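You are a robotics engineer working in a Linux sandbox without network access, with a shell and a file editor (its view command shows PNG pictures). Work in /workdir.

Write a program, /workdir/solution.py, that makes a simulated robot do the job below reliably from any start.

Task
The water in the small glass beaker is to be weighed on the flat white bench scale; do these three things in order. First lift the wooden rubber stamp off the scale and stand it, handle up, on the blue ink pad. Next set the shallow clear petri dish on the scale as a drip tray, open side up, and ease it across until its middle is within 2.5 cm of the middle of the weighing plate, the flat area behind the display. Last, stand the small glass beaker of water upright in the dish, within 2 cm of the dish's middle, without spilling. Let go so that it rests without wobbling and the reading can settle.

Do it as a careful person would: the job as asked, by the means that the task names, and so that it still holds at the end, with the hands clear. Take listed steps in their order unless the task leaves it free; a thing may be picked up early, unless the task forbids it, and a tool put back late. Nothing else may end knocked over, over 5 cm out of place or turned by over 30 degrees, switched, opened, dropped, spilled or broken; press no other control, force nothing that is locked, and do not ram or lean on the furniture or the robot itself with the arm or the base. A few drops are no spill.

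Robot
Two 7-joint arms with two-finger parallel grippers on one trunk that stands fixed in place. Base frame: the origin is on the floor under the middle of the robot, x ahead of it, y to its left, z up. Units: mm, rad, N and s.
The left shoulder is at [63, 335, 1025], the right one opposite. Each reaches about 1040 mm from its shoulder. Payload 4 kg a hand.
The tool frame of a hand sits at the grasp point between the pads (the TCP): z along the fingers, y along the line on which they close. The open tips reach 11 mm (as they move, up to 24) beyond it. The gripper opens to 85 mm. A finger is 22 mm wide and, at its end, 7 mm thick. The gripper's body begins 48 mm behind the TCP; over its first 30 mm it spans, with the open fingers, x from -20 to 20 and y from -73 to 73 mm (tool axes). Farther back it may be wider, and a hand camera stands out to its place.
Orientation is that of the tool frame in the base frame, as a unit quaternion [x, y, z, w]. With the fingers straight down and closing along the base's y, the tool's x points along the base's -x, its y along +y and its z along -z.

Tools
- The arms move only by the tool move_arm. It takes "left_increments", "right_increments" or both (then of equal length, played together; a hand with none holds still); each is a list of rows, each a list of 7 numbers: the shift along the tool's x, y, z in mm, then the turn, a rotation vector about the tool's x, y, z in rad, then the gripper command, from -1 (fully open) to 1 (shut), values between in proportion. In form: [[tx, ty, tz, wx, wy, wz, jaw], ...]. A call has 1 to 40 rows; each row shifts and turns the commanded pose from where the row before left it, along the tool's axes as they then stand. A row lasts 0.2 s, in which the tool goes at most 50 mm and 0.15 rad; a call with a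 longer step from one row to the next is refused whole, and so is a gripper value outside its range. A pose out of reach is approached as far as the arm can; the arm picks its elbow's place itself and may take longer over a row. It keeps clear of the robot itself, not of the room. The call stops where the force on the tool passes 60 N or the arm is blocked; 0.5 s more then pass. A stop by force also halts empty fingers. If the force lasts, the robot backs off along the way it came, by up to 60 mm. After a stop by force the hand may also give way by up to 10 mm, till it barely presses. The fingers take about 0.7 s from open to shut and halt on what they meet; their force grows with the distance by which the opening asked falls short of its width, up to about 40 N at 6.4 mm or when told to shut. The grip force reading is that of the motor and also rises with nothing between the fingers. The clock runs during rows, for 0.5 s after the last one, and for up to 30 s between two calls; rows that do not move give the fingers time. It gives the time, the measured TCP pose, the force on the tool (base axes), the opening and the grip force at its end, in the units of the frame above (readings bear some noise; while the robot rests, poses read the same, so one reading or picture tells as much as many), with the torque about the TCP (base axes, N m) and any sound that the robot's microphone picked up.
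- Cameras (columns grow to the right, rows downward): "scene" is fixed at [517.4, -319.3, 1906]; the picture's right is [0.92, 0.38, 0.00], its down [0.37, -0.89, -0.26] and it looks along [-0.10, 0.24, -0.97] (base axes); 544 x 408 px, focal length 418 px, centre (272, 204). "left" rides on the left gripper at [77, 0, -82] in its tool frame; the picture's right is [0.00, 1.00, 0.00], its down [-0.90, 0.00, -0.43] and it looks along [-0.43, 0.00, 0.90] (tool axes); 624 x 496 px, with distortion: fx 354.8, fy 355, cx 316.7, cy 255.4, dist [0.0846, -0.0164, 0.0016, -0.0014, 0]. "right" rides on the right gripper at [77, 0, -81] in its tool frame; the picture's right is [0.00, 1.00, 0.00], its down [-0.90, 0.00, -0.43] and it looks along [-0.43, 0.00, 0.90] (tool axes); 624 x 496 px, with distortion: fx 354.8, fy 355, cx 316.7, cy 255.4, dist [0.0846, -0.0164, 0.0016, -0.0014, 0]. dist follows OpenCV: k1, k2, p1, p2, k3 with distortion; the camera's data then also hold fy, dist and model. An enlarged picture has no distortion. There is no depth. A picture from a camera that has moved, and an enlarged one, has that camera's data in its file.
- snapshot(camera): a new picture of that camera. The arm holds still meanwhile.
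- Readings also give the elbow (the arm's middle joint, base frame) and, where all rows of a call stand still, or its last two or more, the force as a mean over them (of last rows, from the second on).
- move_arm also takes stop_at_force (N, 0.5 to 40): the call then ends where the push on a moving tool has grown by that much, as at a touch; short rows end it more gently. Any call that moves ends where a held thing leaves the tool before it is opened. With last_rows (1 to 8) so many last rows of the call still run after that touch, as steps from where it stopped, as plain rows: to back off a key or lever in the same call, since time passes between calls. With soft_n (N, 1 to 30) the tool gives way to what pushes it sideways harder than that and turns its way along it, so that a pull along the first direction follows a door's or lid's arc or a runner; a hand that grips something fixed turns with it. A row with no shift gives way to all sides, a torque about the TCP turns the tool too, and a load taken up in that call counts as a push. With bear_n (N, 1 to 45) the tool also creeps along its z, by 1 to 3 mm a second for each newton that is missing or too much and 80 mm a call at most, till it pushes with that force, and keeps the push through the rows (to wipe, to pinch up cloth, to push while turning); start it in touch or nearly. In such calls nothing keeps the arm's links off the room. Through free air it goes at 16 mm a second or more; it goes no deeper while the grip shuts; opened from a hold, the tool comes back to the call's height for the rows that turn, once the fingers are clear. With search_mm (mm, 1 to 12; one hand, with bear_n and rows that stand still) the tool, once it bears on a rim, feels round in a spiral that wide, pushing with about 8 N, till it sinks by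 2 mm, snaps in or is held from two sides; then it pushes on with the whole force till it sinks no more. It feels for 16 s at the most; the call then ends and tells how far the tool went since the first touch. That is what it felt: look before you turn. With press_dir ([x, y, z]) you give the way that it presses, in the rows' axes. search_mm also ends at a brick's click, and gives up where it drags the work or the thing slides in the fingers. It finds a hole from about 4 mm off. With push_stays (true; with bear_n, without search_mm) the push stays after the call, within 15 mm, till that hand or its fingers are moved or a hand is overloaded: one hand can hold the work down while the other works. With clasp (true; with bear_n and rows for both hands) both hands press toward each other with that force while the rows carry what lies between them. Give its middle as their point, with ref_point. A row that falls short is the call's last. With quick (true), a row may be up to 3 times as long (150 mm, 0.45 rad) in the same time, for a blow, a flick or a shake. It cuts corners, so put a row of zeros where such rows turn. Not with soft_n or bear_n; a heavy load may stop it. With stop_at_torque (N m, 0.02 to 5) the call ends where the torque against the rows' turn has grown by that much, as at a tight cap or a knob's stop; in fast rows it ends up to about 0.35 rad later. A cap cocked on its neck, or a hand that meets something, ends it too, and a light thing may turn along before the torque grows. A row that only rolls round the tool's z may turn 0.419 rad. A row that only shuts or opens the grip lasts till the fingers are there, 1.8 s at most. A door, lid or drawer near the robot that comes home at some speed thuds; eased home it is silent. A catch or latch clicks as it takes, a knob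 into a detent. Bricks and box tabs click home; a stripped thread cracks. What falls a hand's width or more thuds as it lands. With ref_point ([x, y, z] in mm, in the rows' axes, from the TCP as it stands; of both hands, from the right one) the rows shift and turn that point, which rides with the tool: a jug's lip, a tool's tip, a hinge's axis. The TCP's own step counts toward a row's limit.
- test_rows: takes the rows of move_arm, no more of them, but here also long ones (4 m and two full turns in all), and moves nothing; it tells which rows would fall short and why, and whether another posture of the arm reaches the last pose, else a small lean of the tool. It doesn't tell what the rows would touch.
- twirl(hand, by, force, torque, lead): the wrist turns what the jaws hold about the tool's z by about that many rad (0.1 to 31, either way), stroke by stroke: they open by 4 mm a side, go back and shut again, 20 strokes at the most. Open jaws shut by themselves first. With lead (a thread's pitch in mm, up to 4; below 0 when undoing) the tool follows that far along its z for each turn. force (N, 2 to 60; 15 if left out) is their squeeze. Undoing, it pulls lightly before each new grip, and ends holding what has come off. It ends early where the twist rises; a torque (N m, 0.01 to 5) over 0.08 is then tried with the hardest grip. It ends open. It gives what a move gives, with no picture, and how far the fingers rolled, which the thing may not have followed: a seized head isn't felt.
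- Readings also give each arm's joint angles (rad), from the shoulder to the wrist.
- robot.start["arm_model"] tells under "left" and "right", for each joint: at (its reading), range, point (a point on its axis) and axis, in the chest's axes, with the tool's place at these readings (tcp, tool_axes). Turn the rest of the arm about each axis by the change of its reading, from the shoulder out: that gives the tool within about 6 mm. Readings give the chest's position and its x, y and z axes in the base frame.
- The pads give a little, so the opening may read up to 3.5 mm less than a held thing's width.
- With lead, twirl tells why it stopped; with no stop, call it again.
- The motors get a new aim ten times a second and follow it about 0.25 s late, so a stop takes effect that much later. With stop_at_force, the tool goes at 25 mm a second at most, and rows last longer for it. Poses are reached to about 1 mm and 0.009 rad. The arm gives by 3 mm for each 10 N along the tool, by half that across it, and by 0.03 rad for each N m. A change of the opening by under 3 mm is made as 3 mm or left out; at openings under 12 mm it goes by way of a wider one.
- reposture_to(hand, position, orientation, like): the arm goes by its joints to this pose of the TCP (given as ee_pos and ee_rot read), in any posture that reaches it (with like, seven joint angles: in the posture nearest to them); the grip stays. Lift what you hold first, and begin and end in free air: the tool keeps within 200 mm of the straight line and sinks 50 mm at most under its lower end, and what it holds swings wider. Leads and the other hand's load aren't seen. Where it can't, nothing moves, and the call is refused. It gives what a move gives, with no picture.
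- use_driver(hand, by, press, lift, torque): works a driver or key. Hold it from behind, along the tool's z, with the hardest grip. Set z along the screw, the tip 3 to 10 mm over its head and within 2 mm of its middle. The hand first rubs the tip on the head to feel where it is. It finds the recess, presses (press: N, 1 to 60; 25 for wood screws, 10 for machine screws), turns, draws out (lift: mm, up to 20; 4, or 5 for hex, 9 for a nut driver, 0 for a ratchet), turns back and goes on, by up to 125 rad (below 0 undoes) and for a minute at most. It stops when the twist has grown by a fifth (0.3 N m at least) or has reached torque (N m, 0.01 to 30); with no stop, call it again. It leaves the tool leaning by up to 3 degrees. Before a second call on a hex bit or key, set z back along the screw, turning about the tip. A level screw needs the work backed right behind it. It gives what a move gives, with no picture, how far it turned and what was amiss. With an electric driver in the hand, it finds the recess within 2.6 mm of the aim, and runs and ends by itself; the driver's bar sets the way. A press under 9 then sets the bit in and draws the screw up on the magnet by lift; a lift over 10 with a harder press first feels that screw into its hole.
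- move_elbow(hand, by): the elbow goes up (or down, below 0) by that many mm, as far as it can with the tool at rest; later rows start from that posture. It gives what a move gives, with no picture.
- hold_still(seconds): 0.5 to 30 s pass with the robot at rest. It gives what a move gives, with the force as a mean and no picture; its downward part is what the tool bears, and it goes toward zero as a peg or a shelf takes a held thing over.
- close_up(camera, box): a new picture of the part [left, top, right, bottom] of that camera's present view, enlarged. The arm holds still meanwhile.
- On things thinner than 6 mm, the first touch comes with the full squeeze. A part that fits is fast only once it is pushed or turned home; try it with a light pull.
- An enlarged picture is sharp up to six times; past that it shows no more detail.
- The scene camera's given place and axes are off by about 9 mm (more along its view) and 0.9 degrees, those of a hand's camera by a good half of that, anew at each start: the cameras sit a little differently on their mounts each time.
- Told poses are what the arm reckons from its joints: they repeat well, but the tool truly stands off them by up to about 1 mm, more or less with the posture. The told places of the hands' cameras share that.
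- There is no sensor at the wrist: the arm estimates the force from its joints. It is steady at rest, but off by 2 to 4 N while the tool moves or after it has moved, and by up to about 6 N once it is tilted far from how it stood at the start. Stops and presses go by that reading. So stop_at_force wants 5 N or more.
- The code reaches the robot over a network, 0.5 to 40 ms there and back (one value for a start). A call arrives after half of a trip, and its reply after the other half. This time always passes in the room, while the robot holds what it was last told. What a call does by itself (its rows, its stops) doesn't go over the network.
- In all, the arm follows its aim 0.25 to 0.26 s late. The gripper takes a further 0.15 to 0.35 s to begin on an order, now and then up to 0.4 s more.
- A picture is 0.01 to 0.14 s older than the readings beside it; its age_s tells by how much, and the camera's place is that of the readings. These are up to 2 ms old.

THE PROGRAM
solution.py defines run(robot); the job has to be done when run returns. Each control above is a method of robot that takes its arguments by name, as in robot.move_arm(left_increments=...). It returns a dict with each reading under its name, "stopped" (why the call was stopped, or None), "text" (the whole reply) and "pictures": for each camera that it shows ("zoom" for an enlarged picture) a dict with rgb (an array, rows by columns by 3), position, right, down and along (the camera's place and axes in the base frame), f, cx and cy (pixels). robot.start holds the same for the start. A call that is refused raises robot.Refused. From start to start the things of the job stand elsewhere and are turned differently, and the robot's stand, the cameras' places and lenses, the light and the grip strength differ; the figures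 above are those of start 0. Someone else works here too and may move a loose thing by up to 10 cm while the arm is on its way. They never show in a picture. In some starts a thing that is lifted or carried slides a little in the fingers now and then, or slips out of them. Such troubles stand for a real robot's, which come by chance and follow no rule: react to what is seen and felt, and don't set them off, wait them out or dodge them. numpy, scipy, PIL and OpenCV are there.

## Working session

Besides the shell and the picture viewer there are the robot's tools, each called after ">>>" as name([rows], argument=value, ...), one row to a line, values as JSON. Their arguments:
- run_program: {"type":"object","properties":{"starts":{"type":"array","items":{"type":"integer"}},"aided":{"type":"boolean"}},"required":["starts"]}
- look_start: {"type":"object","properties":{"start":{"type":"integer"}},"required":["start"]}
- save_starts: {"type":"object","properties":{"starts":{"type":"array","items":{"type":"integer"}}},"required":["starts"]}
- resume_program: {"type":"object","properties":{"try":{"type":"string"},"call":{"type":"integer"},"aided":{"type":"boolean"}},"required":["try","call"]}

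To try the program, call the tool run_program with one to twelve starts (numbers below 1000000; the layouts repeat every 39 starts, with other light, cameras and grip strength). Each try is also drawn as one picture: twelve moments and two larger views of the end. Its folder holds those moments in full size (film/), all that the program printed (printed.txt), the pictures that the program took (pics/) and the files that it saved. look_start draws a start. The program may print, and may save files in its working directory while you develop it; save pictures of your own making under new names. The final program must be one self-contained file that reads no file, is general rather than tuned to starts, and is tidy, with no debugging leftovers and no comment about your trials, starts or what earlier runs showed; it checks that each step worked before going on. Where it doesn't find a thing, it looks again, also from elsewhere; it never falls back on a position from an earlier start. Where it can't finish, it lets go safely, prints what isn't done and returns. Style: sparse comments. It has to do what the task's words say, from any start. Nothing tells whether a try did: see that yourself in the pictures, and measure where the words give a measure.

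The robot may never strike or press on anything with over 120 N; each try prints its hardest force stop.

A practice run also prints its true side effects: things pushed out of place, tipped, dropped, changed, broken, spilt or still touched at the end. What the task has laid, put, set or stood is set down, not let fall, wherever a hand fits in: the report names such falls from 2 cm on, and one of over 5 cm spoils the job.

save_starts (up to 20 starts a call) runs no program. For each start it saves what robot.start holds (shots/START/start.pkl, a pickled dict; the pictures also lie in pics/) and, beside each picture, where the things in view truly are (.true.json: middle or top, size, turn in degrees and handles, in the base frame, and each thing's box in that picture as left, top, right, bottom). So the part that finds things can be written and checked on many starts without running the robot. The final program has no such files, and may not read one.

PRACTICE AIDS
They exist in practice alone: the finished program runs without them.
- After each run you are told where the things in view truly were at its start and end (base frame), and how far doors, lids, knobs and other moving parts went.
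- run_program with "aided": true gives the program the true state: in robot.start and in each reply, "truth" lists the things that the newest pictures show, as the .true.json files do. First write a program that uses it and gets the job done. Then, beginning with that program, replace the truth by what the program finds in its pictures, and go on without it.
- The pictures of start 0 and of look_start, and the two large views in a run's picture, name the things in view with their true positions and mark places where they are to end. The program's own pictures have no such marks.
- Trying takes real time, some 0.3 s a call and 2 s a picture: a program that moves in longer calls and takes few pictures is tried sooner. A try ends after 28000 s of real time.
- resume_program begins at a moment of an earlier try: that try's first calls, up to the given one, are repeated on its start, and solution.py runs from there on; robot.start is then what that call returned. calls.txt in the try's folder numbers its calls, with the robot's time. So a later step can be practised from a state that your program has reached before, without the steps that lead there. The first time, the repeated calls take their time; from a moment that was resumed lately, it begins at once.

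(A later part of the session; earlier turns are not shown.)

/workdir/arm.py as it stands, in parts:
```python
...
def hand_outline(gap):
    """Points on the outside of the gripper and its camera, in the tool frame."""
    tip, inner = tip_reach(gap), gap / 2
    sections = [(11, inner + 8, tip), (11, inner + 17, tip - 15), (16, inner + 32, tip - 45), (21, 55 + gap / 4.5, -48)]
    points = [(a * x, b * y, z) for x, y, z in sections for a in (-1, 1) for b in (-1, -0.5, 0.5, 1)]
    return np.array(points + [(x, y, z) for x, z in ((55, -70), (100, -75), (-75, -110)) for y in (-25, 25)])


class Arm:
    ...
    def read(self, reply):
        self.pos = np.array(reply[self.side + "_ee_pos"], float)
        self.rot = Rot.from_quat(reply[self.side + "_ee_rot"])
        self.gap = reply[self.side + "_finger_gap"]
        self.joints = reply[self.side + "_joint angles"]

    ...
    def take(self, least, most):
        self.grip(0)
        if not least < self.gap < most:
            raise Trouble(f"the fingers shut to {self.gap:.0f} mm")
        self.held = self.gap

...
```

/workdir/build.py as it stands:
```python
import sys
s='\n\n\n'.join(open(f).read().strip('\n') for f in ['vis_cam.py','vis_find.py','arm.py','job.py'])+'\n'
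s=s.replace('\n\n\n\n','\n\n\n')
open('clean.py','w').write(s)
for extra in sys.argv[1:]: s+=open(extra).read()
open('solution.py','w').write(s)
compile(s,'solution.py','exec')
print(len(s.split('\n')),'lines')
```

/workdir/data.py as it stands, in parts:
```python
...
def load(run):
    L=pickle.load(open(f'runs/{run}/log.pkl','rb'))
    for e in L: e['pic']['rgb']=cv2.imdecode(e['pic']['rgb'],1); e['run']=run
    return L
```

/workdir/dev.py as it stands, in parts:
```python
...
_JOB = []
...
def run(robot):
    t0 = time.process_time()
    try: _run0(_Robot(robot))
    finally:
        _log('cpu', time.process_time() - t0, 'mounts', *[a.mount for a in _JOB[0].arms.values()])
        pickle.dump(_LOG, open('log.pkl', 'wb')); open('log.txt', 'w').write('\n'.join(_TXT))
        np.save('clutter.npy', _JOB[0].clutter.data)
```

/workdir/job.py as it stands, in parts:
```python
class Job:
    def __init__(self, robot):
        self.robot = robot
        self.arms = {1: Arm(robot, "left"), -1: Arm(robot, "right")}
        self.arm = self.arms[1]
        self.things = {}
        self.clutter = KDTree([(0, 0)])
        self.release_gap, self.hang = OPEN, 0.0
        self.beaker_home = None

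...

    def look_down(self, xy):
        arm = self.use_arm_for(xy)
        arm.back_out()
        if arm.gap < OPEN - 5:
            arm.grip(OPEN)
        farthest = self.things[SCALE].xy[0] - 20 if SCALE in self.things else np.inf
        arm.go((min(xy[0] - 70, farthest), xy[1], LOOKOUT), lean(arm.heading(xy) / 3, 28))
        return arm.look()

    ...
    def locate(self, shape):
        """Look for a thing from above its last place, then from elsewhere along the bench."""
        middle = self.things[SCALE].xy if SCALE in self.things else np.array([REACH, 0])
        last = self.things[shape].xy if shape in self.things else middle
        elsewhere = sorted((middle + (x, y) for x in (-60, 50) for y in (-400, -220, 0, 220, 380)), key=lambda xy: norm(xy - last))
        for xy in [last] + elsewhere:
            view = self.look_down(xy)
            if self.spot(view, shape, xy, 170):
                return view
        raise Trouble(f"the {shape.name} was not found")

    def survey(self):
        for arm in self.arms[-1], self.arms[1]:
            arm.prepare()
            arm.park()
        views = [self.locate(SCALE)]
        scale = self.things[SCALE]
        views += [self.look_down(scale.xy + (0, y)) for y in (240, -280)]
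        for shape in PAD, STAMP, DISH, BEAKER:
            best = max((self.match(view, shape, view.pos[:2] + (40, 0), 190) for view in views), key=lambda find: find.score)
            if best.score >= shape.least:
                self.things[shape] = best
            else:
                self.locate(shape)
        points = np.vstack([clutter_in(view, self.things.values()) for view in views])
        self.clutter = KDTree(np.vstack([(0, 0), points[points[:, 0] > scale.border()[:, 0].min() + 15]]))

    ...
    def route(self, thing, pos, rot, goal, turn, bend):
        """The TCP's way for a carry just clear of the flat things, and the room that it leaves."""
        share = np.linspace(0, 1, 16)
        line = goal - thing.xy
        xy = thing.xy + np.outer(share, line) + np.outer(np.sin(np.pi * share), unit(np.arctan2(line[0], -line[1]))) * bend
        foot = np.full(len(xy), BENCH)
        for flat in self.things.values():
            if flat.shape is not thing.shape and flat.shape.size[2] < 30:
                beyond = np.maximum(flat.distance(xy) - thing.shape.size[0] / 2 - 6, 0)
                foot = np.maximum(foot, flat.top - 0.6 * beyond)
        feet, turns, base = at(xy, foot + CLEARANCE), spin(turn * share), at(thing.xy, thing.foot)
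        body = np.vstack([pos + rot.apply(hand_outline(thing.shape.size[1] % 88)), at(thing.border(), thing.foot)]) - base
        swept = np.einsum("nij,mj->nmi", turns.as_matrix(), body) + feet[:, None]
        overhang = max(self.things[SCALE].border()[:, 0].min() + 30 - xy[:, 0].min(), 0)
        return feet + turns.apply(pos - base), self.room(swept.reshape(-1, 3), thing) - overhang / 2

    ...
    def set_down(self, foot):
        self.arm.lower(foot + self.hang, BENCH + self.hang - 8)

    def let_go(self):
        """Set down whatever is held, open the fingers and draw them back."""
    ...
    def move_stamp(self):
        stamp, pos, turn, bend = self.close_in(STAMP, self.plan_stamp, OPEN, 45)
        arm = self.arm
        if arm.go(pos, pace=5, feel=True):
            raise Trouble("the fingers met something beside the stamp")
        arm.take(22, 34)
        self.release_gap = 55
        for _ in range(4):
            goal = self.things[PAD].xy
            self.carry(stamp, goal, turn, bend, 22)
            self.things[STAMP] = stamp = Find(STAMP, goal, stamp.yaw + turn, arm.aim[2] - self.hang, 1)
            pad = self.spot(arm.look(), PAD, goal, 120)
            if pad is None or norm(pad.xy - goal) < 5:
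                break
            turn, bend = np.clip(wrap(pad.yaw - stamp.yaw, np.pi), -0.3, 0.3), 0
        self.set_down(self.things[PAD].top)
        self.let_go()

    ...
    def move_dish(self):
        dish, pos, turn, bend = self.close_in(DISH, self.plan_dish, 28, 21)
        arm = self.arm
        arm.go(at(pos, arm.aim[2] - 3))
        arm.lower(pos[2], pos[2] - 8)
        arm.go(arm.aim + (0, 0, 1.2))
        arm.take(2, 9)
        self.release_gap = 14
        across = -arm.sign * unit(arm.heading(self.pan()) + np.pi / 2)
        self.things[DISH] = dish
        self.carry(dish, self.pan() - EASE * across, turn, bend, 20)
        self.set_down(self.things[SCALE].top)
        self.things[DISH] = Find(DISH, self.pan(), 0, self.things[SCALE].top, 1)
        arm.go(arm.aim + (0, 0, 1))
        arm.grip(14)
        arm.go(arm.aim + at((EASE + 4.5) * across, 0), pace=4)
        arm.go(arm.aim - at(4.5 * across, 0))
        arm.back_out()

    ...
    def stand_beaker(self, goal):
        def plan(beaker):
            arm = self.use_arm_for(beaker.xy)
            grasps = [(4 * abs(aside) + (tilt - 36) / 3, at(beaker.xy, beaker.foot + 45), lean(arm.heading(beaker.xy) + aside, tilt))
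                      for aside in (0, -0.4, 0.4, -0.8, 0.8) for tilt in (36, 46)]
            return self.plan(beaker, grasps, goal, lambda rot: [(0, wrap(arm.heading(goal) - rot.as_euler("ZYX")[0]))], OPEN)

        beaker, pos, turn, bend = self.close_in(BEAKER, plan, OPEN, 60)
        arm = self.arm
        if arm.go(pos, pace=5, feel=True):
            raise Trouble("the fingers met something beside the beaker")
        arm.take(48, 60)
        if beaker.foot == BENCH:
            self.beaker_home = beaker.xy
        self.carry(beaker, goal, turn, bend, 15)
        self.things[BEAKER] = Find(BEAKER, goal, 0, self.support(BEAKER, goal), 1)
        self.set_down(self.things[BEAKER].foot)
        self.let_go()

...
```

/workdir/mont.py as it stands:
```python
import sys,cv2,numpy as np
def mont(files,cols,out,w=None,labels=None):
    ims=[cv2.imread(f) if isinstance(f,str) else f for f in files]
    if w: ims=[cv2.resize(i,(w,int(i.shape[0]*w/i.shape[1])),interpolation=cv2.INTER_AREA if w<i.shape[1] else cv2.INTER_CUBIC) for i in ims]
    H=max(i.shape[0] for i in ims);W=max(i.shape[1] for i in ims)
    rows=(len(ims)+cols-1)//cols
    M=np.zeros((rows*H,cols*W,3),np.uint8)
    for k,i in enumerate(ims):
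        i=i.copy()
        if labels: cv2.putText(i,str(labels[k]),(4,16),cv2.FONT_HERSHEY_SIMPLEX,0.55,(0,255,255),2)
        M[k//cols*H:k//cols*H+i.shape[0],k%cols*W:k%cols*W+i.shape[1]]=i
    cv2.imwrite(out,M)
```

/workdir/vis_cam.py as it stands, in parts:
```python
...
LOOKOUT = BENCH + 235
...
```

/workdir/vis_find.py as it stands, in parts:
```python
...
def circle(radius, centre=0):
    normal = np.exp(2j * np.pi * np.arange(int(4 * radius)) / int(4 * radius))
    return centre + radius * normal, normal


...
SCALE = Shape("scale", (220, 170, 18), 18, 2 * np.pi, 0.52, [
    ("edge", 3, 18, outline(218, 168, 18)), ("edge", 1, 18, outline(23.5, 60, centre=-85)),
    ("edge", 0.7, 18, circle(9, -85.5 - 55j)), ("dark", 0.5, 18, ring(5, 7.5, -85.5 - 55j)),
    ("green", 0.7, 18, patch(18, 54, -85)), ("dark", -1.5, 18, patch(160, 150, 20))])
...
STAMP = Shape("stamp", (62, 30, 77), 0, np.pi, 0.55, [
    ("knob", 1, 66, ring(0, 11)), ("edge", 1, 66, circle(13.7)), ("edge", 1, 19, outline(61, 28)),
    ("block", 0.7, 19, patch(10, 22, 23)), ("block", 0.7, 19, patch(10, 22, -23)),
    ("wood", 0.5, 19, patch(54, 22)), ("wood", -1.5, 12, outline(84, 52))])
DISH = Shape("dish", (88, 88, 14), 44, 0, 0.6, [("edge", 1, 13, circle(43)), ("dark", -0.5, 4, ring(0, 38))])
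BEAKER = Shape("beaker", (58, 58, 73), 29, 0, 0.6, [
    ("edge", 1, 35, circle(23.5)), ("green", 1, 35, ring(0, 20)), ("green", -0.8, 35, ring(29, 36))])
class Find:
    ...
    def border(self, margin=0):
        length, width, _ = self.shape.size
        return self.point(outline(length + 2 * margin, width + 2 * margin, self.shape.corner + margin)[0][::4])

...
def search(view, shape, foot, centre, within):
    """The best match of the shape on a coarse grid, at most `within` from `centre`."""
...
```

```bash
cd /workdir && cut -c1-190 runs/008_start1/log.txt
```

```text
0.0 #0       > stamp [647.0, 19.0, 966.0] 149.0 0
0.0 #0       > ink pad [575.0, -196.0, 916.0] 29.0 0
0.0 #0       > dish [570.0, 190.0, 917.0] -90.0 0
0.0 #0       > beaker [687.0, 172.0, 947.0] -71.0 0
0.0 #0       > scale [620.0, 0.0, 919.0] -90.0 0
3.4 #1 r survey/prepare/go [399.9, -340.1, 1145.4] F [0.9, 0.3, 0.0] gap 85.3  
7.1 #2 r survey/prepare [399.9, -339.8, 1145.0] F [0.7, 0.7, 0.6] gap 85.3  
9.4 #3 r survey/prepare/go [599.6, -309.8, 1144.9] F [-2.2, -0.9, 1.6] gap 85.3  
9.4 #4   pic 0 survey/prepare
11.2 #5 r survey/prepare/go [600.0, -169.8, 1145.3] F [0.3, -1.1, 1.4] gap 85.3  
11.2 #6   pic 1 survey/prepare
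14.4 #7 r survey/park/go [399.9, -340.2, 1145.6] F [1.0, -0.4, 1.0] gap 85.3  
18.1 #8 l survey/prepare/go [400.2, 340.6, 1144.7] F [0.6, -0.7, 0.0] gap 85.3  
21.7 #9 l survey/prepare [399.7, 340.0, 1145.1] F [-0.8, -0.6, -0.1] gap 85.3  
24.0 #10 l survey/prepare/go [599.8, 309.2, 1145.4] F [0.4, -0.5, 0.1] gap 85.3  
24.0 #11   pic 2 survey/prepare
25.8 #12 l survey/prepare/go [599.8, 169.6, 1144.5] F [0.3, -0.1, 0.2] gap 85.3  
25.8 #13   pic 3 survey/prepare
28.9 #14 l survey/park/go [399.7, 340.1, 1145.7] F [0.5, -0.8, 0.9] gap 85.3  
32.2 #15 l survey/locate/look_down/go [530.4, -0.7, 1145.1] F [-0.2, -0.6, -1.0] gap 85.3  
32.2 #16   pic 4 survey/locate/look_down
32.2 #16     match scale [622.9   2.3] yaw -1 foot 910 score 0.89 err [2.9 2.3] ok
35.3 #17 l survey/look_down/go [552.6, 243.0, 1145.0] F [-0.1, -1.8, 0.3] gap 85.3  
35.3 #18   pic 5 survey/look_down
37.3 #19 l survey/look_down/use_arm_for/park/go [399.5, 340.3, 1145.1] F [1.3, -1.1, 0.5] gap 85.3  
39.4 #20 r survey/look_down/go [552.9, -277.7, 1144.9] F [-0.8, 0.4, 0.9] gap 85.3  
39.4 #21   pic 6 survey/look_down
39.4 #21     match ink pad [ 575.1 -188. ] yaw 28 foot 910 score 0.98 err [0.1 8. ] ok
39.4 #21     match ink pad [457.6 189.3] yaw 91 foot 910 score 0.22 err [-117.4  385.3] NO
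39.4 #21     match ink pad [ 573.4 -196.5] yaw 29 foot 910 score 0.98 err [-1.6 -0.5] ok
39.4 #21     match stamp [650.1  18.9] yaw 146 foot 928 score 0.82 err [ 3.1 -0.1] ok
39.4 #21     match stamp [641.6  51.5] yaw 43 foot 928 score 0.41 err [-5.4 32.5] NO
39.4 #21     match stamp [ 510.5 -112.3] yaw 89 foot 910 score 0.34 err [-136.5 -131.3] NO
39.4 #21     match dish [577.6 195. ] yaw 0 foot 910 score 0.96 err [7.6 5. ] ok
39.4 #21     match dish [572.6 195.5] yaw 0 foot 910 score 0.93 err [2.6 5.5] ok
39.4 #21     match dish [ 556.5 -122.3] yaw 0 foot 910 score 0.31 err [ -13.5 -312.3] NO
39.4 #21     match beaker [695.6 176.6] yaw 0 foot 910 score 0.67 err [8.6 4.6] ok
39.4 #21     match beaker [688.4 173.8] yaw 0 foot 910 score 0.67 err [1.4 1.8] ok
39.4 #21     match beaker [ 544.6 -154.1] yaw 0 foot 910 score 0.20 err [-142.4 -326.1] NO
39.4 #22     plan stamp [650.1  18.9 985. ] [  8.2 -28. ] 1.09 50
47.0 #23 r move_stamp/close_in/go [616.4, 14.2, 1049.8] F [-0.6, -0.7, 0.3] gap 85.3  
47.0 #24   pic 7 move_stamp/close_in
47.0 #24     match stamp [645.7  18.9] yaw 149 foot 928 score 0.91 err [-1.3 -0.1] ok
48.5 #25 r move_stamp/close_in/go [624.7, 15.0, 1024.1] F [-1.1, -0.5, 1.5] gap 85.3  
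48.5 #26   pic 8 move_stamp/close_in
48.5 #26     match stamp [645.7  20. ] yaw 150 foot 928 score 0.86 err [-1.3  1. ] ok
49.7 #27 r move_stamp/close_in/go [624.7, 16.3, 1024.7] F [-1.2, -0.2, 1.4] gap 85.3  
52.2 #28 r move_stamp/go [646.1, 19.6, 984.4] F [-1.2, -1.3, 1.4] gap 85.3  
54.5 #29 r move_stamp/take/grip [646.1, 19.4, 984.5] F [-0.8, -1.7, 1.9] gap 28.9  
55.9 #30 r move_stamp/carry/go [645.0, 19.9, 999.7] F [-0.8, -1.4, -0.8] gap 28.9  
60.0 #31 r move_stamp/carry/go [572.7, -197.0, 993.9] F [1.0, 0.1, -1.1] gap 28.9  
60.0 #32       > stamp [573.0, -196.0, 976.0] -148.0 0
60.0 #32   pic 9 move_stamp
60.0 #32     match ink pad [ 574.5 -196.5] yaw 29 foot 910 score 0.80 err [-0.5 -0.5] ok
63.5 #33 r move_stamp/set_down/lower/go [573.3, -196.6, 978.5] F [0.3, -1.2, 1.3] gap 28.9 stopped in row 14 (right hand): the force on the tool changed by as much as 
64.9 #34 r move_stamp/let_go/set_down/lower/go [573.3, -196.6, 978.5] F [0.4, -1.2, 1.0] gap 28.9 stopped in row 4 (right hand): the force on the tool changed by as much as  
65.6 #35 r move_stamp/let_go/set_down/lower/go [573.1, -196.8, 980.6] F [0.1, -1.0, -1.2] gap 28.9  
67.1 #36 r move_stamp/let_go/set_down/lower/go [573.1, -196.5, 978.6] F [-0.4, -1.1, -0.3] gap 28.9 stopped in row 5 (right hand): the force on the tool changed by as much as  
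68.4 #37 r move_stamp/let_go/grip [573.1, -196.5, 978.6] F [-0.4, -1.1, -0.7] gap 55.6  
70.2 #38 r move_stamp/let_go/back_out/go [561.8, -227.5, 1039.4] F [-0.6, 0.4, -1.1] gap 55.6  
71.7 #39 r stamp_is_set/locate/look_down/grip [561.8, -227.5, 1039.4] F [-0.4, 0.6, -1.2] gap 85.3  
74.8 #40 r stamp_is_set/locate/look_down/go [504.8, -197.2, 1145.0] F [1.2, -0.5, 0.0] gap 85.3  
74.8 #41       > stamp [574.0, -196.0, 960.0] -148.0 0
74.8 #41   pic 10 stamp_is_set/locate/look_down
74.8 #41     match ink pad [ 572.  -195.4] yaw 29 foot 910 score 0.98 err [-3.   0.6] ok
74.8 #41     match stamp [ 571.7 -195.6] yaw 32 foot 922 score 0.88 err [-2.3  0.4] ok
77.4 #42 r move_dish/close_in/plan_dish/use_arm_for/park/go [399.8, -340.7, 1144.7] F [-0.3, 0.6, 0.2] gap 85.3  
77.4 #43     plan dish [585.4 236.4 939.3] [-15.2 -11. ] -0.26 0
79.4 #44 l move_dish/close_in/grip [399.7, 340.1, 1145.3] F [0.2, -0.7, -0.5] gap 28.1  
81.9 #45 l move_dish/close_in/go [564.9, 241.9, 1049.9] F [0.0, -0.6, -0.8] gap 28.1  
81.9 #46   pic 11 move_dish/close_in
81.9 #46     match dish [572.2 192.6] yaw 0 foot 910 score 0.93 err [2.2 2.6] ok
84.0 #47 l move_dish/close_in/go [576.7, 235.6, 960.1] F [0.2, -0.7, 0.5] gap 28.1  
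84.0 #48       > dish [546.0, 144.0, 917.0] -89.0 0
84.0 #48   pic 12 move_dish/close_in
84.0 #48     match dish [547.  146.9] yaw 0 foot 910 score 0.49 err [1.  2.9] NO
86.0 #49 l move_dish/close_in/back_out/go [560.9, 239.8, 1040.6] F [1.1, -1.4, -0.4] gap 28.1  
87.8 #50 l move_dish/close_in/locate/look_down/grip [561.0, 239.8, 1040.4] F [0.9, -1.2, -0.6] gap 85.3  
89.3 #51 l move_dish/close_in/locate/look_down/go [501.5, 192.8, 1145.2] F [1.5, -1.6, -0.6] gap 85.3  
89.3 #52   pic 13 move_dish/close_in/locate/look_down
89.3 #52     match dish [548.2 149.2] yaw 0 foot 910 score 0.82 err [2.2 5.2] ok
89.3 #53     plan dish [580.8 175.9 939.3] [-55.3 -11. ] 0.44 -25
91.3 #54 l move_dish/close_in/grip [501.8, 193.2, 1144.9] F [1.0, -1.7, -0.5] gap 28.3  
93.8 #55 l move_dish/close_in/go [568.4, 194.2, 1050.4] F [-0.3, -0.3, -0.8] gap 28.3  
93.8 #56   pic 14 move_dish/close_in
93.8 #56     match dish [548.7 144.7] yaw 0 foot 910 score 0.84 err [2.7 0.7] ok
95.8 #57 l move_dish/close_in/go [579.1, 175.2, 959.6] F [0.7, -1.5, -0.9] gap 28.3  
95.8 #58   pic 15 move_dish/close_in
95.8 #58     match dish [546.6 144.8] yaw 0 foot 910 score 0.84 err [0.6 0.8] ok
96.7 #59 l move_dish/close_in/go [577.3, 176.2, 960.5] F [-0.1, -1.4, -0.7] gap 28.3  
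97.4 #60 l move_dish/go [579.9, 172.6, 957.1] F [0.6, 0.1, 0.2] gap 28.3  
101.5 #61 l move_dish/lower/go [578.9, 172.9, 938.7] F [-0.1, 0.4, 0.1] gap 28.3 stopped in row 18 (left hand): the force on the tool changed by as much as  
102.2 #62 l move_dish/go [578.7, 172.5, 939.7] F [0.2, 0.0, -0.5] gap 28.3  
103.8 #63 l move_dish/take/grip [578.7, 172.5, 939.8] F [1.0, -0.2, -1.3] gap 5.7  
105.9 #64 l move_dish/carry/go [578.9, 172.8, 968.9] F [1.4, -0.6, -0.9] gap 5.7  
108.8 #65 l move_dish/carry/go [672.9, 66.4, 971.6] F [-0.5, -1.3, 0.5] gap 5.7  
112.3 #66 l move_dish/set_down/lower/go [672.9, 67.0, 957.7] F [-0.4, -1.0, 0.5] gap 5.7 stopped in row 15 (left hand): the force on the tool changed by as much as  
113.1 #67 l move_dish/go [672.7, 67.1, 958.4] F [-0.2, -1.1, -0.7] gap 5.7  
114.4 #68 l move_dish/grip [672.8, 67.1, 958.7] F [-0.4, -1.0, -0.6] gap 14.0  
117.5 #69 l move_dish/go [655.7, 37.2, 958.5] F [0.9, 0.6, 0.3] gap 14.0  
118.4 #70 l move_dish/go [657.4, 41.3, 958.5] F [-0.4, -0.8, 0.3] gap 14.0  
120.3 #71 l move_dish/back_out/go [643.6, 48.8, 1039.7] F [0.6, 0.1, -1.2] gap 14.0  
122.4 #72 l dish_is_set/locate/look_down/grip [643.7, 48.8, 1039.3] F [0.6, 0.1, -1.3] gap 85.3  
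124.2 #73 l dish_is_set/locate/look_down/go [552.9, 2.5, 1144.4] F [0.2, -1.3, -0.4] gap 85.3  
124.2 #74       > dish [639.0, 5.0, 935.0] -70.0 0
124.2 #74   pic 16 dish_is_set/locate/look_down
124.2 #74     match scale [622.5   2.6] yaw -1 foot 910 score 0.92 err [2.5 2.6] ok
124.2 #74     match dish [643.9   6.8] yaw 0 foot 928 score 0.94 err [4.9 1.8] ok
124.2 #75     plan beaker [688.4 173.8 955. ] [-14.5 -36. ] -0.26 0
127.2 #76 l move_beaker/stand_beaker/close_in/go [621.3, 190.6, 1050.2] F [0.1, -2.1, 0.2] gap 85.3  
127.2 #77   pic 17 move_beaker/stand_beaker/close_in
127.2 #77     match beaker [689.5 172.4] yaw 0 foot 910 score 0.90 err [2.5 0.4] ok
128.8 #78 l move_beaker/stand_beaker/close_in/go [655.5, 181.1, 1003.1] F [-0.6, -1.4, -0.4] gap 85.3  
128.8 #79   pic 18 move_beaker/stand_beaker/close_in
128.8 #79     match beaker [688.2 171.4] yaw 0 foot 910 score 0.92 err [ 1.2 -0.6] ok
129.7 #80 l move_beaker/stand_beaker/close_in/go [654.1, 180.2, 1002.8] F [-0.3, -1.1, -0.4] gap 85.3  
132.6 #81 l move_beaker/stand_beaker/go [687.8, 172.1, 954.3] F [-0.4, -1.0, 0.9] gap 85.3  
134.8 #82 l move_beaker/stand_beaker/take/grip [688.3, 171.7, 954.4] F [0.5, -0.6, 0.7] gap 54.3  
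136.2 #83 l move_beaker/stand_beaker/carry/go [688.1, 171.5, 970.3] F [0.1, -1.3, -3.0] gap 54.3  
140.3 #84 l move_beaker/stand_beaker/carry/go [644.4, 6.2, 1002.1] F [0.4, -1.1, -0.4] gap 54.3  
145.2 #85 l move_beaker/stand_beaker/set_down/lower/go [643.8, 6.6, 976.3] F [1.1, -1.7, 1.2] gap 54.3 stopped in row 22 (left hand): the force on the tool changed by as much as  
146.8 #86 l move_beaker/stand_beaker/let_go/set_down/lower/go [643.8, 6.5, 976.3] F [1.2, -1.5, 1.1] gap 54.3 stopped in row 5 (left hand): the force on the tool changed by as much as w 
147.5 #87 l move_beaker/stand_beaker/let_go/set_down/lower/go [643.3, 6.9, 977.4] F [1.1, -1.5, -1.7] gap 54.3  
149.2 #88 l move_beaker/stand_beaker/let_go/set_down/lower/go [643.6, 6.7, 976.4] F [1.5, -1.6, 0.9] gap 54.3 stopped in row 6 (left hand): the force on the tool changed by as much as w 
150.7 #89 l move_beaker/stand_beaker/let_go/grip [643.6, 6.7, 976.4] F [1.4, -1.8, 0.1] gap 84.8  
152.4 #90 l move_beaker/stand_beaker/let_go/back_out/go [603.4, 29.2, 1040.0] F [-0.2, -1.2, -0.1] gap 84.8  
153.9 #91 l beaker_is_set/locate/look_down/go [552.2, 2.9, 1144.8] F [1.2, -0.4, -0.1] gap 84.8  
153.9 #92       > beaker [643.0, 7.0, 969.0] -86.0 0
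153.9 #92   pic 19 beaker_is_set/locate/look_down
153.9 #92     match scale [622.9   3. ] yaw -1 foot 910 score 0.91 err [2.9 3. ] ok
153.9 #92     match dish [642.   8.] yaw 0 foot 928 score 0.81 err [2. 4.] ok
153.9 #92     match beaker [648.1   9.5] yaw 0 foot 932 score 0.84 err [5.1 2.5] ok
158.0 #93 l park/go [400.8, 340.2, 1145.2] F [0.2, -1.7, 0.5] gap 84.8  
160.5 #94 cpu 10.529024401000001 mounts [ 4.6  4.1  0.4 -0. ] [ 2.2 -4.3  1.9  0. ]
```

View /workdir/runs/008_start1/film.png

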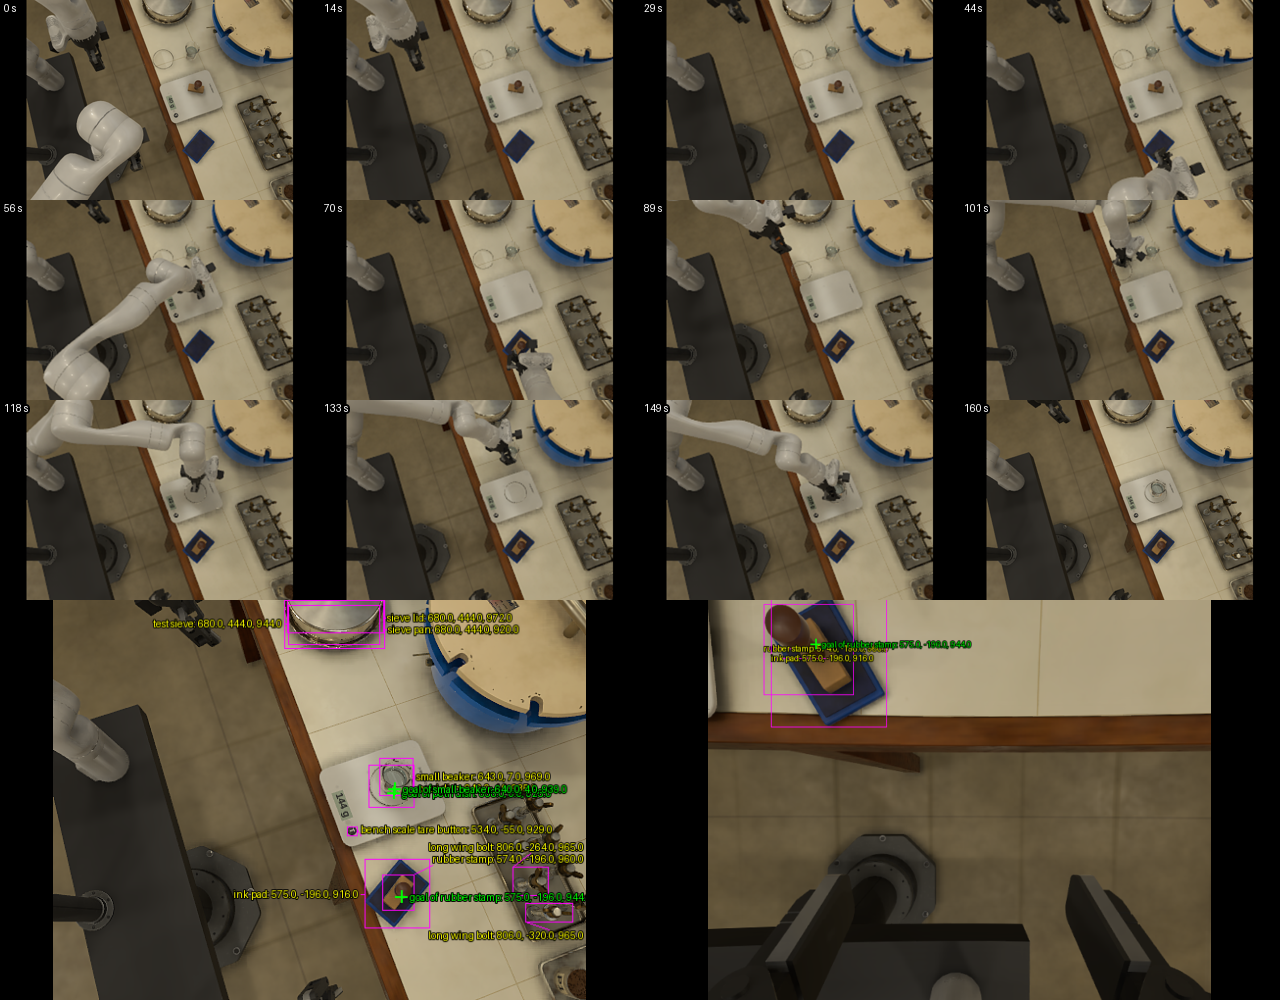

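```bash
cd /workdir && cat > clut.py <<'E'
import sys,numpy as np,cv2,pickle
from mont import mont
ims=[]
for r in sys.argv[1:]:
    P=np.load(f'runs/{r}/clutter.npy');im=np.full((450,1100,3),255,np.uint8)
    px=lambda p:(int(550-p[1]),int(880-p[0]))
    for p in P: cv2.circle(im,px(p),1,(0,0,0),-1)
    T=pickle.load(open(f'runs/{r}/log.pkl','rb'))[0]['truth']
    for n,t in T.items():
        c=t['centre'];cv2.drawContours(im,[cv2.boxPoints((px(c),t['size'][:2],-t['yaw']-90)).astype(int)],0,(0,0,255),1)
    ims.append(im)
mont(ims,2,'v/a.png',w=800,labels=sys.argv[1:])
E
python clut.py 008_start1
```

```text
(no output)
```

View /workdir/v/a.png

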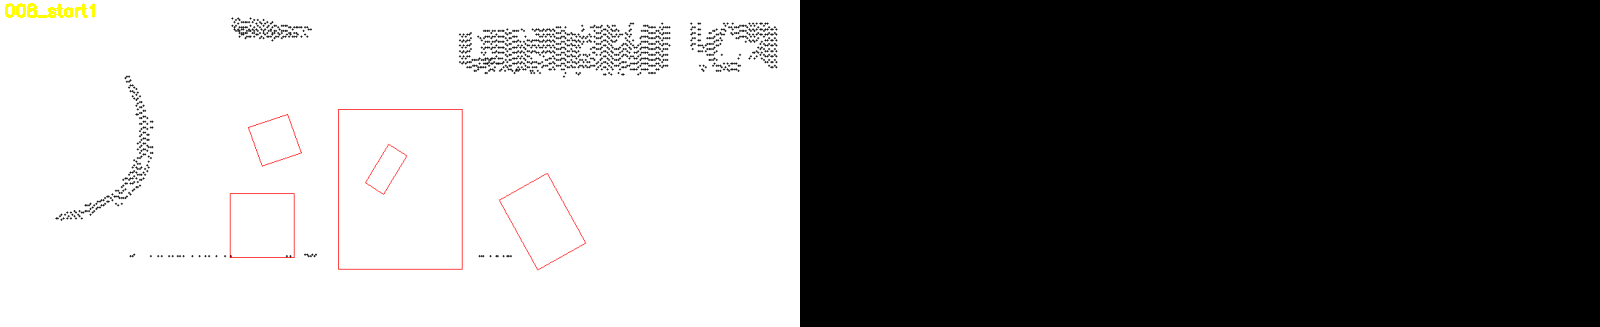

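```bash
cd /workdir && python - <<'E'
s=open('job.py').read()
def rep(a,b,n=1):
    global s
    assert s.count(a)>=1,a
    s=s.replace(a,b)
rep('''class Job:
''','''# The finger gaps at which a thing counts as held.
GRIPS = {STAMP: (22, 34), DISH: (2, 9), BEAKER: (48, 60)}


class Job:
''')
rep("points[points[:, 0] > scale.border()[:, 0].min() + 15]","points[points[:, 0] > self.front]")
rep('''        points = np.vstack([clutter_in''','''        self.front = scale.border()[:, 0].min() + 35
        points = np.vstack([clutter_in''')
rep("self.clutter = KDTree([(0, 0)])","self.clutter, self.front = None, None")
rep("max(self.things[SCALE].border()[:, 0].min() + 30 - xy[:, 0].min(), 0)","max(min(self.front, thing.xy[0], goal[0]) - xy[:, 0].min(), 0)")
rep("hand_outline(thing.shape.size[1] % 88)","hand_outline(GRIPS[thing.shape][1])")
rep("arm.take(22, 34)","arm.take(*GRIPS[STAMP])");rep("arm.take(2, 9)","arm.take(*GRIPS[DISH])");rep("arm.take(48, 60)","arm.take(*GRIPS[BEAKER])")
rep('''BENCH + self.hang - 8)
''','''BENCH + self.hang - 8)
        self.arm.held = 0.0
''')
rep("def look_down(self, xy):","def look_down(self, xy, height=LOOKOUT):")
rep("farthest), xy[1], LOOKOUT)","farthest), xy[1], height)")
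rep('''        for xy in [last] + elsewhere:
            view = self.look_down(xy)
''','''        nearby = [(last, LOOKOUT - 45)] if shape in self.things else []
        for xy, height in nearby + [(xy, LOOKOUT) for xy in [last] + elsewhere]:
            view = self.look_down(xy, height)
''')
rep("(min(xy[0] - 70, farthest)","(min(xy[0] - 60, farthest)")
open('job.py','w').write(s)
s=open('dev.py').read()
rep("np.save('clutter.npy', _JOB[0].clutter.data)","_JOB[0].clutter is None or np.save('clutter.npy', _JOB[0].clutter.data)")
open('dev.py','w').write(s)
E
python build.py dev.py
cat > res.py <<'E'
"""summary of dev runs: python res.py 009"""
import sys,glob,pickle,re,numpy as np
for d in sorted(sum([glob.glob(f'runs/{a}_*') for a in sys.argv[1:]],[]),key=lambda x:(x[5:8],int(x.split('start')[1]))):
    try: L=pickle.load(open(d+'/log.pkl','rb'))
    except Exception as e: print(d,'no log');continue
    T=L[-1]['truth'];txt=open(d+'/log.txt').read().split('\n')
    c=lambda n:np.array(T[n]['centre'][:2])
    o=d[5:]+f" t={txt[-1].split()[0]}"
    if T:
        o+=f" stamp {np.linalg.norm(c('stamp')-c('ink pad')):.0f}/{T['stamp']['tilt']} dish {np.linalg.norm(c('dish')-c('scale')-(18,0)):.0f} beaker {np.linalg.norm(c('beaker')-c('dish')):.0f}/{T['beaker']['tilt']}"
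    no=[f"{l.split()[3]}@{l.split()[0]}:{re.search('score (.*?) ',l).group(1)}" for l in txt if ' match ' in l and l.endswith('NO') and float(l.split()[0])>48]
    big=[]
    for l in txt:
        m=re.search(r'match (.*?) \[.*score (.*?) err \[(.*?)\] ok',l)
        if m and np.linalg.norm(list(map(float,m.group(3).split())))>10 : big.append(f"{m.group(1)}@{l.split()[0]}:{m.group(2)}:{np.linalg.norm(list(map(float,m.group(3).split()))):.0f}")
    print(o,'plans',sum(' plan ' in l for l in txt),'NO',no,'BIG',big,'unreach',sum('unreach' in l for l in txt),'oor',sum('OUT OF' in l for l in txt))
E
```

```text
853 lines
```

>>> run_program(starts=[0,2,3,7,9,10,38,21], aided=true)

```text
start 0: the program ran to its end; ended at 137 s after 78 calls; force stops 0; side effects: none; picture: runs/009_start0/film.png
truly, at the start (base frame, mm): rubber stamp middle [561.0, -24.0, 966.0], turned 137.0 degrees; ink pad middle [527.0, -350.0, 916.0], turned -52.0 degrees; petri dish middle [513.0, 166.0, 917.0], turned 57.0 degrees; bench scale pan top [588.0, 0.0, 928.0], turned -90.0 degrees; small beaker middle [636.0, 189.0, 947.0], turned 8.0 degrees; bench scale tare button middle [484.0, -55.0, 929.0], slid to -0.0 (shut 0.0, open 2.0); bench scale middle [570.0, 0.0, 919.0], turned -90.0 degrees; long wing bolt middle [755.0, -197.0, 965.0], turned 4.0 degrees; long wing bolt middle [755.0, -137.0, 965.0], turned -70.0 degrees; long wing bolt middle [756.0, -264.0, 965.0], turned 78.0 degrees; long wing bolt middle [756.0, -320.0, 965.0], turned 152.0 degrees; long wing bolt middle [815.0, -201.0, 965.0], turned 41.0 degrees; long bolt tray middle [785.0, -230.0, 918.0], turned -90.0 degrees; long wing bolt middle [815.0, -134.0, 965.0], turned -33.0 degrees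; long wing bolt middle [814.0, -261.0, 965.0], turned 115.0 degrees
truly, at the end (base frame, mm): rubber stamp middle [530.0, -352.0, 960.0], turned 129.0 degrees; ink pad middle [527.0, -350.0, 916.0], turned -52.0 degrees; petri dish middle [587.0, 3.0, 935.0], turned 42.0 degrees; bench scale pan top [588.0, 0.0, 928.0], turned -90.0 degrees; small beaker middle [589.0, 3.0, 969.0], turned -10.0 degrees; sieve lid middle [630.0, 444.0, 972.0], turned -90.0 degrees; test sieve middle [630.0, 444.0, 944.0], turned -122.0 degrees; sieve pan middle [630.0, 444.0, 920.0], turned -90.0 degrees; bench scale tare button middle [484.0, -55.0, 929.0], slid to -0.0 (shut 0.0, open 2.0); long wing bolt middle [756.0, -320.0, 965.0], turned 152.0 degrees; long wing bolt middle [756.0, -264.0, 965.0], turned 78.0 degrees; long wing bolt middle [755.0, -197.0, 965.0], turned 4.0 degrees; bench scale middle [570.0, 0.0, 919.0], turned -90.0 degrees; long wing bolt middle [755.0, -137.0, 965.0], turned -70.0 degrees
truly, parts that move: bench scale tare button slides from 0 (shut) to 2 (open) mm: -0 at the start, -0 to -0 on the way, -0 at the end
Done: the stamp stands on the ink pad, and the beaker in the dish on the scale.

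start 2: the program ran to its end; ended at 136 s after 78 calls; force stops 0; side effects: none; picture: runs/009_start2/film.png
truly, at the start (base frame, mm): rubber stamp middle [641.0, -96.0, 966.0], turned -69.0 degrees; ink pad middle [565.0, -336.0, 916.0], turned 143.0 degrees; petri dish middle [567.0, 122.0, 917.0], turned -67.0 degrees; bench scale pan top [638.0, -50.0, 928.0], turned -90.0 degrees; small beaker middle [682.0, 123.0, 947.0], turned 158.0 degrees; bench scale tare button middle [534.0, -105.0, 929.0], slid to -0.0 (shut 0.0, open 2.0); bench scale middle [620.0, -50.0, 919.0], turned -90.0 degrees; long wing bolt middle [805.0, -187.0, 965.0], turned -70.0 degrees; long wing bolt middle [805.0, -248.0, 965.0], turned 4.0 degrees; long wing bolt middle [806.0, -314.0, 965.0], turned 78.0 degrees
truly, at the end (base frame, mm): rubber stamp middle [568.0, -336.0, 960.0], turned -37.0 degrees; ink pad middle [565.0, -336.0, 916.0], turned 143.0 degrees; petri dish middle [639.0, -47.0, 935.0], turned -78.0 degrees; bench scale pan top [638.0, -50.0, 928.0], turned -90.0 degrees; small beaker middle [640.0, -47.0, 969.0], turned 144.0 degrees; sieve lid middle [680.0, 394.0, 972.0], turned -90.0 degrees; bench scale tare button middle [534.0, -105.0, 929.0], slid to -0.0 (shut 0.0, open 2.0); test sieve middle [680.0, 394.0, 944.0], turned -122.0 degrees; sieve pan middle [680.0, 394.0, 920.0], turned -90.0 degrees; bench scale middle [620.0, -50.0, 919.0], turned -90.0 degrees; long wing bolt middle [806.0, -314.0, 965.0], turned 78.0 degrees; long wing bolt middle [806.0, -370.0, 965.0], turned 152.0 degrees
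truly, parts that move: bench scale tare button slides from 0 (shut) to 2 (open) mm: -0 at the start, -0 to -0 on the way, -0 at the end
Done: the stamp stands on the ink pad, and the beaker in the dish on the scale.

start 3: the program ran to its end; ended at 141 s after 82 calls; force stops 0; side effects: none; picture: runs/009_start3/film.png
truly, at the start (base frame, mm): rubber stamp middle [573.0, 51.0, 966.0], turned 174.0 degrees; ink pad middle [558.0, -352.0, 916.0], turned 152.0 degrees; petri dish middle [551.0, 273.0, 917.0], turned -62.0 degrees; bench scale pan top [638.0, 50.0, 928.0], turned -90.0 degrees; small beaker middle [708.0, 185.0, 947.0], turned -83.0 degrees; bench scale tare button middle [534.0, -5.0, 929.0], slid to -0.0 (shut 0.0, open 2.0); bench scale middle [620.0, 50.0, 919.0], turned -90.0 degrees
truly, at the end (base frame, mm): rubber stamp middle [559.0, -350.0, 960.0], turned 150.0 degrees; ink pad middle [558.0, -352.0, 916.0], turned 152.0 degrees; petri dish middle [638.0, 50.0, 935.0], turned -81.0 degrees; bench scale pan top [638.0, 50.0, 928.0], turned -90.0 degrees; small beaker middle [633.0, 52.0, 969.0], turned -51.0 degrees; bench scale tare button middle [534.0, -5.0, 929.0], slid to -0.0 (shut 0.0, open 2.0); bench scale middle [620.0, 50.0, 919.0], turned -90.0 degrees; long wing bolt middle [806.0, -270.0, 965.0], turned 152.0 degrees
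truly, parts that move: bench scale tare button slides from 0 (shut) to 2 (open) mm: -0 at the start, -0 to -0 on the way, -0 at the end
Done: the stamp stands on the ink pad, and the beaker in the dish on the scale.

start 7: the program ran to its end; ended at 140 s after 78 calls; force stops 0; side effects: none; picture: runs/009_start7/film.png
truly, at the start (base frame, mm): rubber stamp middle [551.0, -23.0, 966.0], turned 54.0 degrees; ink pad middle [656.0, -289.0, 916.0], turned -89.0 degrees; petri dish middle [535.0, 107.0, 917.0], turned -109.0 degrees; bench scale pan top [588.0, -50.0, 928.0], turned -90.0 degrees; small beaker middle [646.0, 166.0, 947.0], turned 89.0 degrees; bench scale tare button middle [484.0, -105.0, 929.0], slid to -0.0 (shut 0.0, open 2.0); bench scale middle [570.0, -50.0, 919.0], turned -90.0 degrees; long wing bolt middle [755.0, -187.0, 965.0], turned -70.0 degrees; long wing bolt middle [755.0, -248.0, 965.0], turned 4.0 degrees; long wing bolt middle [756.0, -314.0, 965.0], turned 78.0 degrees; long wing bolt middle [756.0, -370.0, 965.0], turned 152.0 degrees; long wing bolt middle [815.0, -184.0, 965.0], turned -33.0 degrees; long wing bolt middle [815.0, -251.0, 965.0], turned 41.0 degrees; long bolt tray middle [785.0, -280.0, 918.0], turned -90.0 degrees; long wing bolt middle [814.0, -311.0, 965.0], turned 115.0 degrees; sieve lid middle [630.0, 394.0, 972.0], turned -90.0 degrees
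truly, at the end (base frame, mm): rubber stamp middle [653.0, -289.0, 960.0], turned 91.0 degrees; ink pad middle [656.0, -289.0, 916.0], turned -89.0 degrees; petri dish middle [591.0, -49.0, 935.0], turned -112.0 degrees; bench scale pan top [588.0, -50.0, 928.0], turned -90.0 degrees; small beaker middle [592.0, -48.0, 969.0], turned 70.0 degrees; sieve lid middle [630.0, 394.0, 972.0], turned -90.0 degrees; test sieve middle [630.0, 394.0, 944.0], turned -122.0 degrees; bench scale tare button middle [484.0, -105.0, 929.0], slid to -0.0 (shut 0.0, open 2.0); sieve pan middle [630.0, 394.0, 920.0], turned -90.0 degrees; long wing bolt middle [756.0, -314.0, 965.0], turned 78.0 degrees; long wing bolt middle [756.0, -370.0, 965.0], turned 152.0 degrees; bench scale middle [570.0, -50.0, 919.0], turned -90.0 degrees; long wing bolt middle [755.0, -248.0, 965.0], turned 4.0 degrees; long wing bolt middle [755.0, -187.0, 965.0], turned -70.0 degrees; soil core middle [762.0, -502.0, 939.0], turned -105.0 degrees
truly, parts that move: bench scale tare button slides from 0 (shut) to 2 (open) mm: -0 at the start, -0 to -0 on the way, -0 at the end
Done: the stamp stands on the ink pad, and the beaker in the dish on the scale.

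start 9: the program ran to its end; ended at 143 s after 84 calls; force stops 0; side effects: none; picture: runs/009_start9/film.png
truly, at the start (base frame, mm): rubber stamp middle [564.0, -10.0, 966.0], turned 55.0 degrees; ink pad middle [526.0, -173.0, 916.0], turned 57.0 degrees; petri dish middle [547.0, 177.0, 917.0], turned -70.0 degrees; bench scale pan top [588.0, 0.0, 928.0], turned -90.0 degrees; small beaker middle [672.0, 245.0, 947.0], turned 10.0 degrees; bench scale tare button middle [484.0, -55.0, 929.0], slid to -0.0 (shut 0.0, open 2.0); bench scale middle [570.0, 0.0, 919.0], turned -90.0 degrees; sieve lid middle [630.0, 444.0, 972.0], turned -90.0 degrees; test sieve middle [630.0, 444.0, 944.0], turned -122.0 degrees; sieve pan middle [630.0, 444.0, 920.0], turned -90.0 degrees; long wing bolt middle [755.0, -137.0, 965.0], turned -70.0 degrees; long wing bolt middle [755.0, -198.0, 965.0], turned 4.0 degrees
truly, at the end (base frame, mm): rubber stamp middle [526.0, -172.0, 960.0], turned 56.0 degrees; ink pad middle [526.0, -173.0, 916.0], turned 57.0 degrees; petri dish middle [587.0, -2.0, 935.0], turned -91.0 degrees; bench scale pan top [588.0, 0.0, 928.0], turned -90.0 degrees; small beaker middle [586.0, -1.0, 969.0], turned -38.0 degrees; sieve lid middle [630.0, 444.0, 972.0], turned -90.0 degrees; test sieve middle [630.0, 444.0, 944.0], turned -122.0 degrees; sieve pan middle [630.0, 444.0, 920.0], turned -90.0 degrees; bench scale tare button middle [484.0, -55.0, 929.0], slid to -0.0 (shut 0.0, open 2.0); long wing bolt middle [756.0, -320.0, 965.0], turned 152.0 degrees; long wing bolt middle [756.0, -264.0, 965.0], turned 78.0 degrees; long wing bolt middle [755.0, -198.0, 965.0], turned 4.0 degrees; bench scale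 middle [570.0, 0.0, 919.0], turned -90.0 degrees; long wing bolt middle [755.0, -137.0, 965.0], turned -70.0 degrees; long wing bolt middle [814.0, -322.0, 965.0], turned -171.0 degrees
truly, parts that move: bench scale tare button slides from 0 (shut) to 2 (open) mm: -0 at the start, -0 to -0 on the way, -0 at the end
Done: the stamp stands on the ink pad, and the beaker in the dish on the scale.

start 10: the program ran to its end; ended at 141 s after 78 calls; force stops 0; side effects: none; picture: runs/009_start10/film.png
truly, at the start (base frame, mm): rubber stamp middle [695.0, -2.0, 966.0], turned 117.0 degrees; ink pad middle [581.0, -260.0, 916.0], turned -14.0 degrees; petri dish middle [552.0, 221.0, 917.0], turned -160.0 degrees; bench scale pan top [638.0, 0.0, 928.0], turned -90.0 degrees; small beaker middle [711.0, 240.0, 947.0], turned -38.0 degrees; bench scale tare button middle [534.0, -55.0, 929.0], slid to -0.0 (shut 0.0, open 2.0); bench scale middle [620.0, 0.0, 919.0], turned -90.0 degrees; sieve lid middle [680.0, 444.0, 972.0], turned -90.0 degrees; test sieve middle [680.0, 444.0, 944.0], turned -122.0 degrees; sieve pan middle [680.0, 444.0, 920.0], turned -90.0 degrees
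truly, at the end (base frame, mm): rubber stamp middle [582.0, -262.0, 960.0], turned 166.0 degrees; ink pad middle [581.0, -260.0, 916.0], turned -14.0 degrees; petri dish middle [640.0, 0.0, 935.0], turned -175.0 degrees; bench scale pan top [638.0, 0.0, 928.0], turned -90.0 degrees; small beaker middle [639.0, 1.0, 969.0], turned -83.0 degrees; sieve lid middle [680.0, 444.0, 972.0], turned -90.0 degrees; test sieve middle [680.0, 444.0, 944.0], turned -122.0 degrees; sieve pan middle [680.0, 444.0, 920.0], turned -90.0 degrees; bench scale tare button middle [534.0, -55.0, 929.0], slid to -0.0 (shut 0.0, open 2.0); long wing bolt middle [806.0, -320.0, 965.0], turned 152.0 degrees; long wing bolt middle [806.0, -264.0, 965.0], turned 78.0 degrees
truly, parts that move: bench scale tare button slides from 0 (shut) to 2 (open) mm: -0 at the start, -0 to -0 on the way, -0 at the end
Done: the stamp stands on the ink pad, and the beaker in the dish on the scale.

start 38: the program ran to its end; ended at 139 s after 78 calls; force stops 0; side effects: none; picture: runs/009_start38/film.png
truly, at the start (base frame, mm): rubber stamp middle [601.0, -27.0, 966.0], turned 138.0 degrees; ink pad middle [641.0, -374.0, 916.0], turned 42.0 degrees; petri dish middle [559.0, 97.0, 917.0], turned 173.0 degrees; bench scale pan top [638.0, -50.0, 928.0], turned -90.0 degrees; small beaker middle [602.0, 199.0, 947.0], turned -105.0 degrees; bench scale tare button middle [534.0, -105.0, 929.0], slid to -0.0 (shut 0.0, open 2.0); bench scale middle [620.0, -50.0, 919.0], turned -90.0 degrees; long wing bolt middle [805.0, -187.0, 965.0], turned -70.0 degrees; long wing bolt middle [805.0, -248.0, 965.0], turned 4.0 degrees; long wing bolt middle [806.0, -314.0,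 965.0], turned 78.0 degrees
truly, at the end (base frame, mm): rubber stamp middle [639.0, -369.0, 960.0], turned 42.0 degrees; ink pad middle [641.0, -374.0, 916.0], turned 42.0 degrees; petri dish middle [641.0, -49.0, 935.0], turned 131.0 degrees; bench scale pan top [638.0, -50.0, 928.0], turned -90.0 degrees; small beaker middle [643.0, -48.0, 969.0], turned -124.0 degrees; sieve lid middle [680.0, 394.0, 972.0], turned -90.0 degrees; bench scale tare button middle [534.0, -105.0, 929.0], slid to -0.0 (shut 0.0, open 2.0); test sieve middle [680.0, 394.0, 944.0], turned -122.0 degrees; sieve pan middle [680.0, 394.0, 920.0], turned -90.0 degrees; bench scale middle [620.0, -50.0, 919.0], turned -90.0 degrees; long wing bolt middle [806.0, -314.0, 965.0], turned 78.0 degrees; long wing bolt middle [806.0, -370.0, 965.0], turned 152.0 degrees
truly, parts that move: bench scale tare button slides from 0 (shut) to 2 (open) mm: -0 at the start, -0 to -0 on the way, -0 at the end
Done: the stamp stands on the ink pad, and the beaker in the dish on the scale.

start 21: the program ran to its end; ended at 142 s after 78 calls; force stops 0; side effects: none; picture: runs/009_start21/film.png
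truly, at the start (base frame, mm): rubber stamp middle [754.0, 52.0, 966.0], turned -143.0 degrees; ink pad middle [586.0, -226.0, 916.0], turned 121.0 degrees; petri dish middle [606.0, 275.0, 917.0], turned 49.0 degrees; bench scale pan top [688.0, 50.0, 928.0], turned -90.0 degrees; small beaker middle [759.0, 218.0, 947.0], turned 115.0 degrees; bench scale tare button middle [584.0, -5.0, 929.0], slid to -0.0 (shut 0.0, open 2.0); bench scale middle [670.0, 50.0, 919.0], turned -90.0 degrees
truly, at the end (base frame, mm): rubber stamp middle [603.0, -240.0, 960.0], turned 122.0 degrees; ink pad middle [586.0, -226.0, 916.0], turned 121.0 degrees; petri dish middle [688.0, 50.0, 935.0], turned 32.0 degrees; bench scale pan top [688.0, 50.0, 928.0], turned -90.0 degrees; small beaker middle [688.0, 51.0, 969.0], turned 100.0 degrees; sieve lid middle [730.0, 494.0, 972.0], turned -90.0 degrees; test sieve middle [730.0, 494.0, 944.0], turned -122.0 degrees; sieve pan middle [730.0, 494.0, 920.0], turned -90.0 degrees; bench scale tare button middle [584.0, -5.0, 929.0], slid to -0.0 (shut 0.0, open 2.0)
truly, parts that move: bench scale tare button slides from 0 (shut) to 2 (open) mm: -0 at the start, -0 to -0 on the way, -0 at the end
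Done: the stamp stands on the ink pad, and the beaker in the dish on the scale.
```

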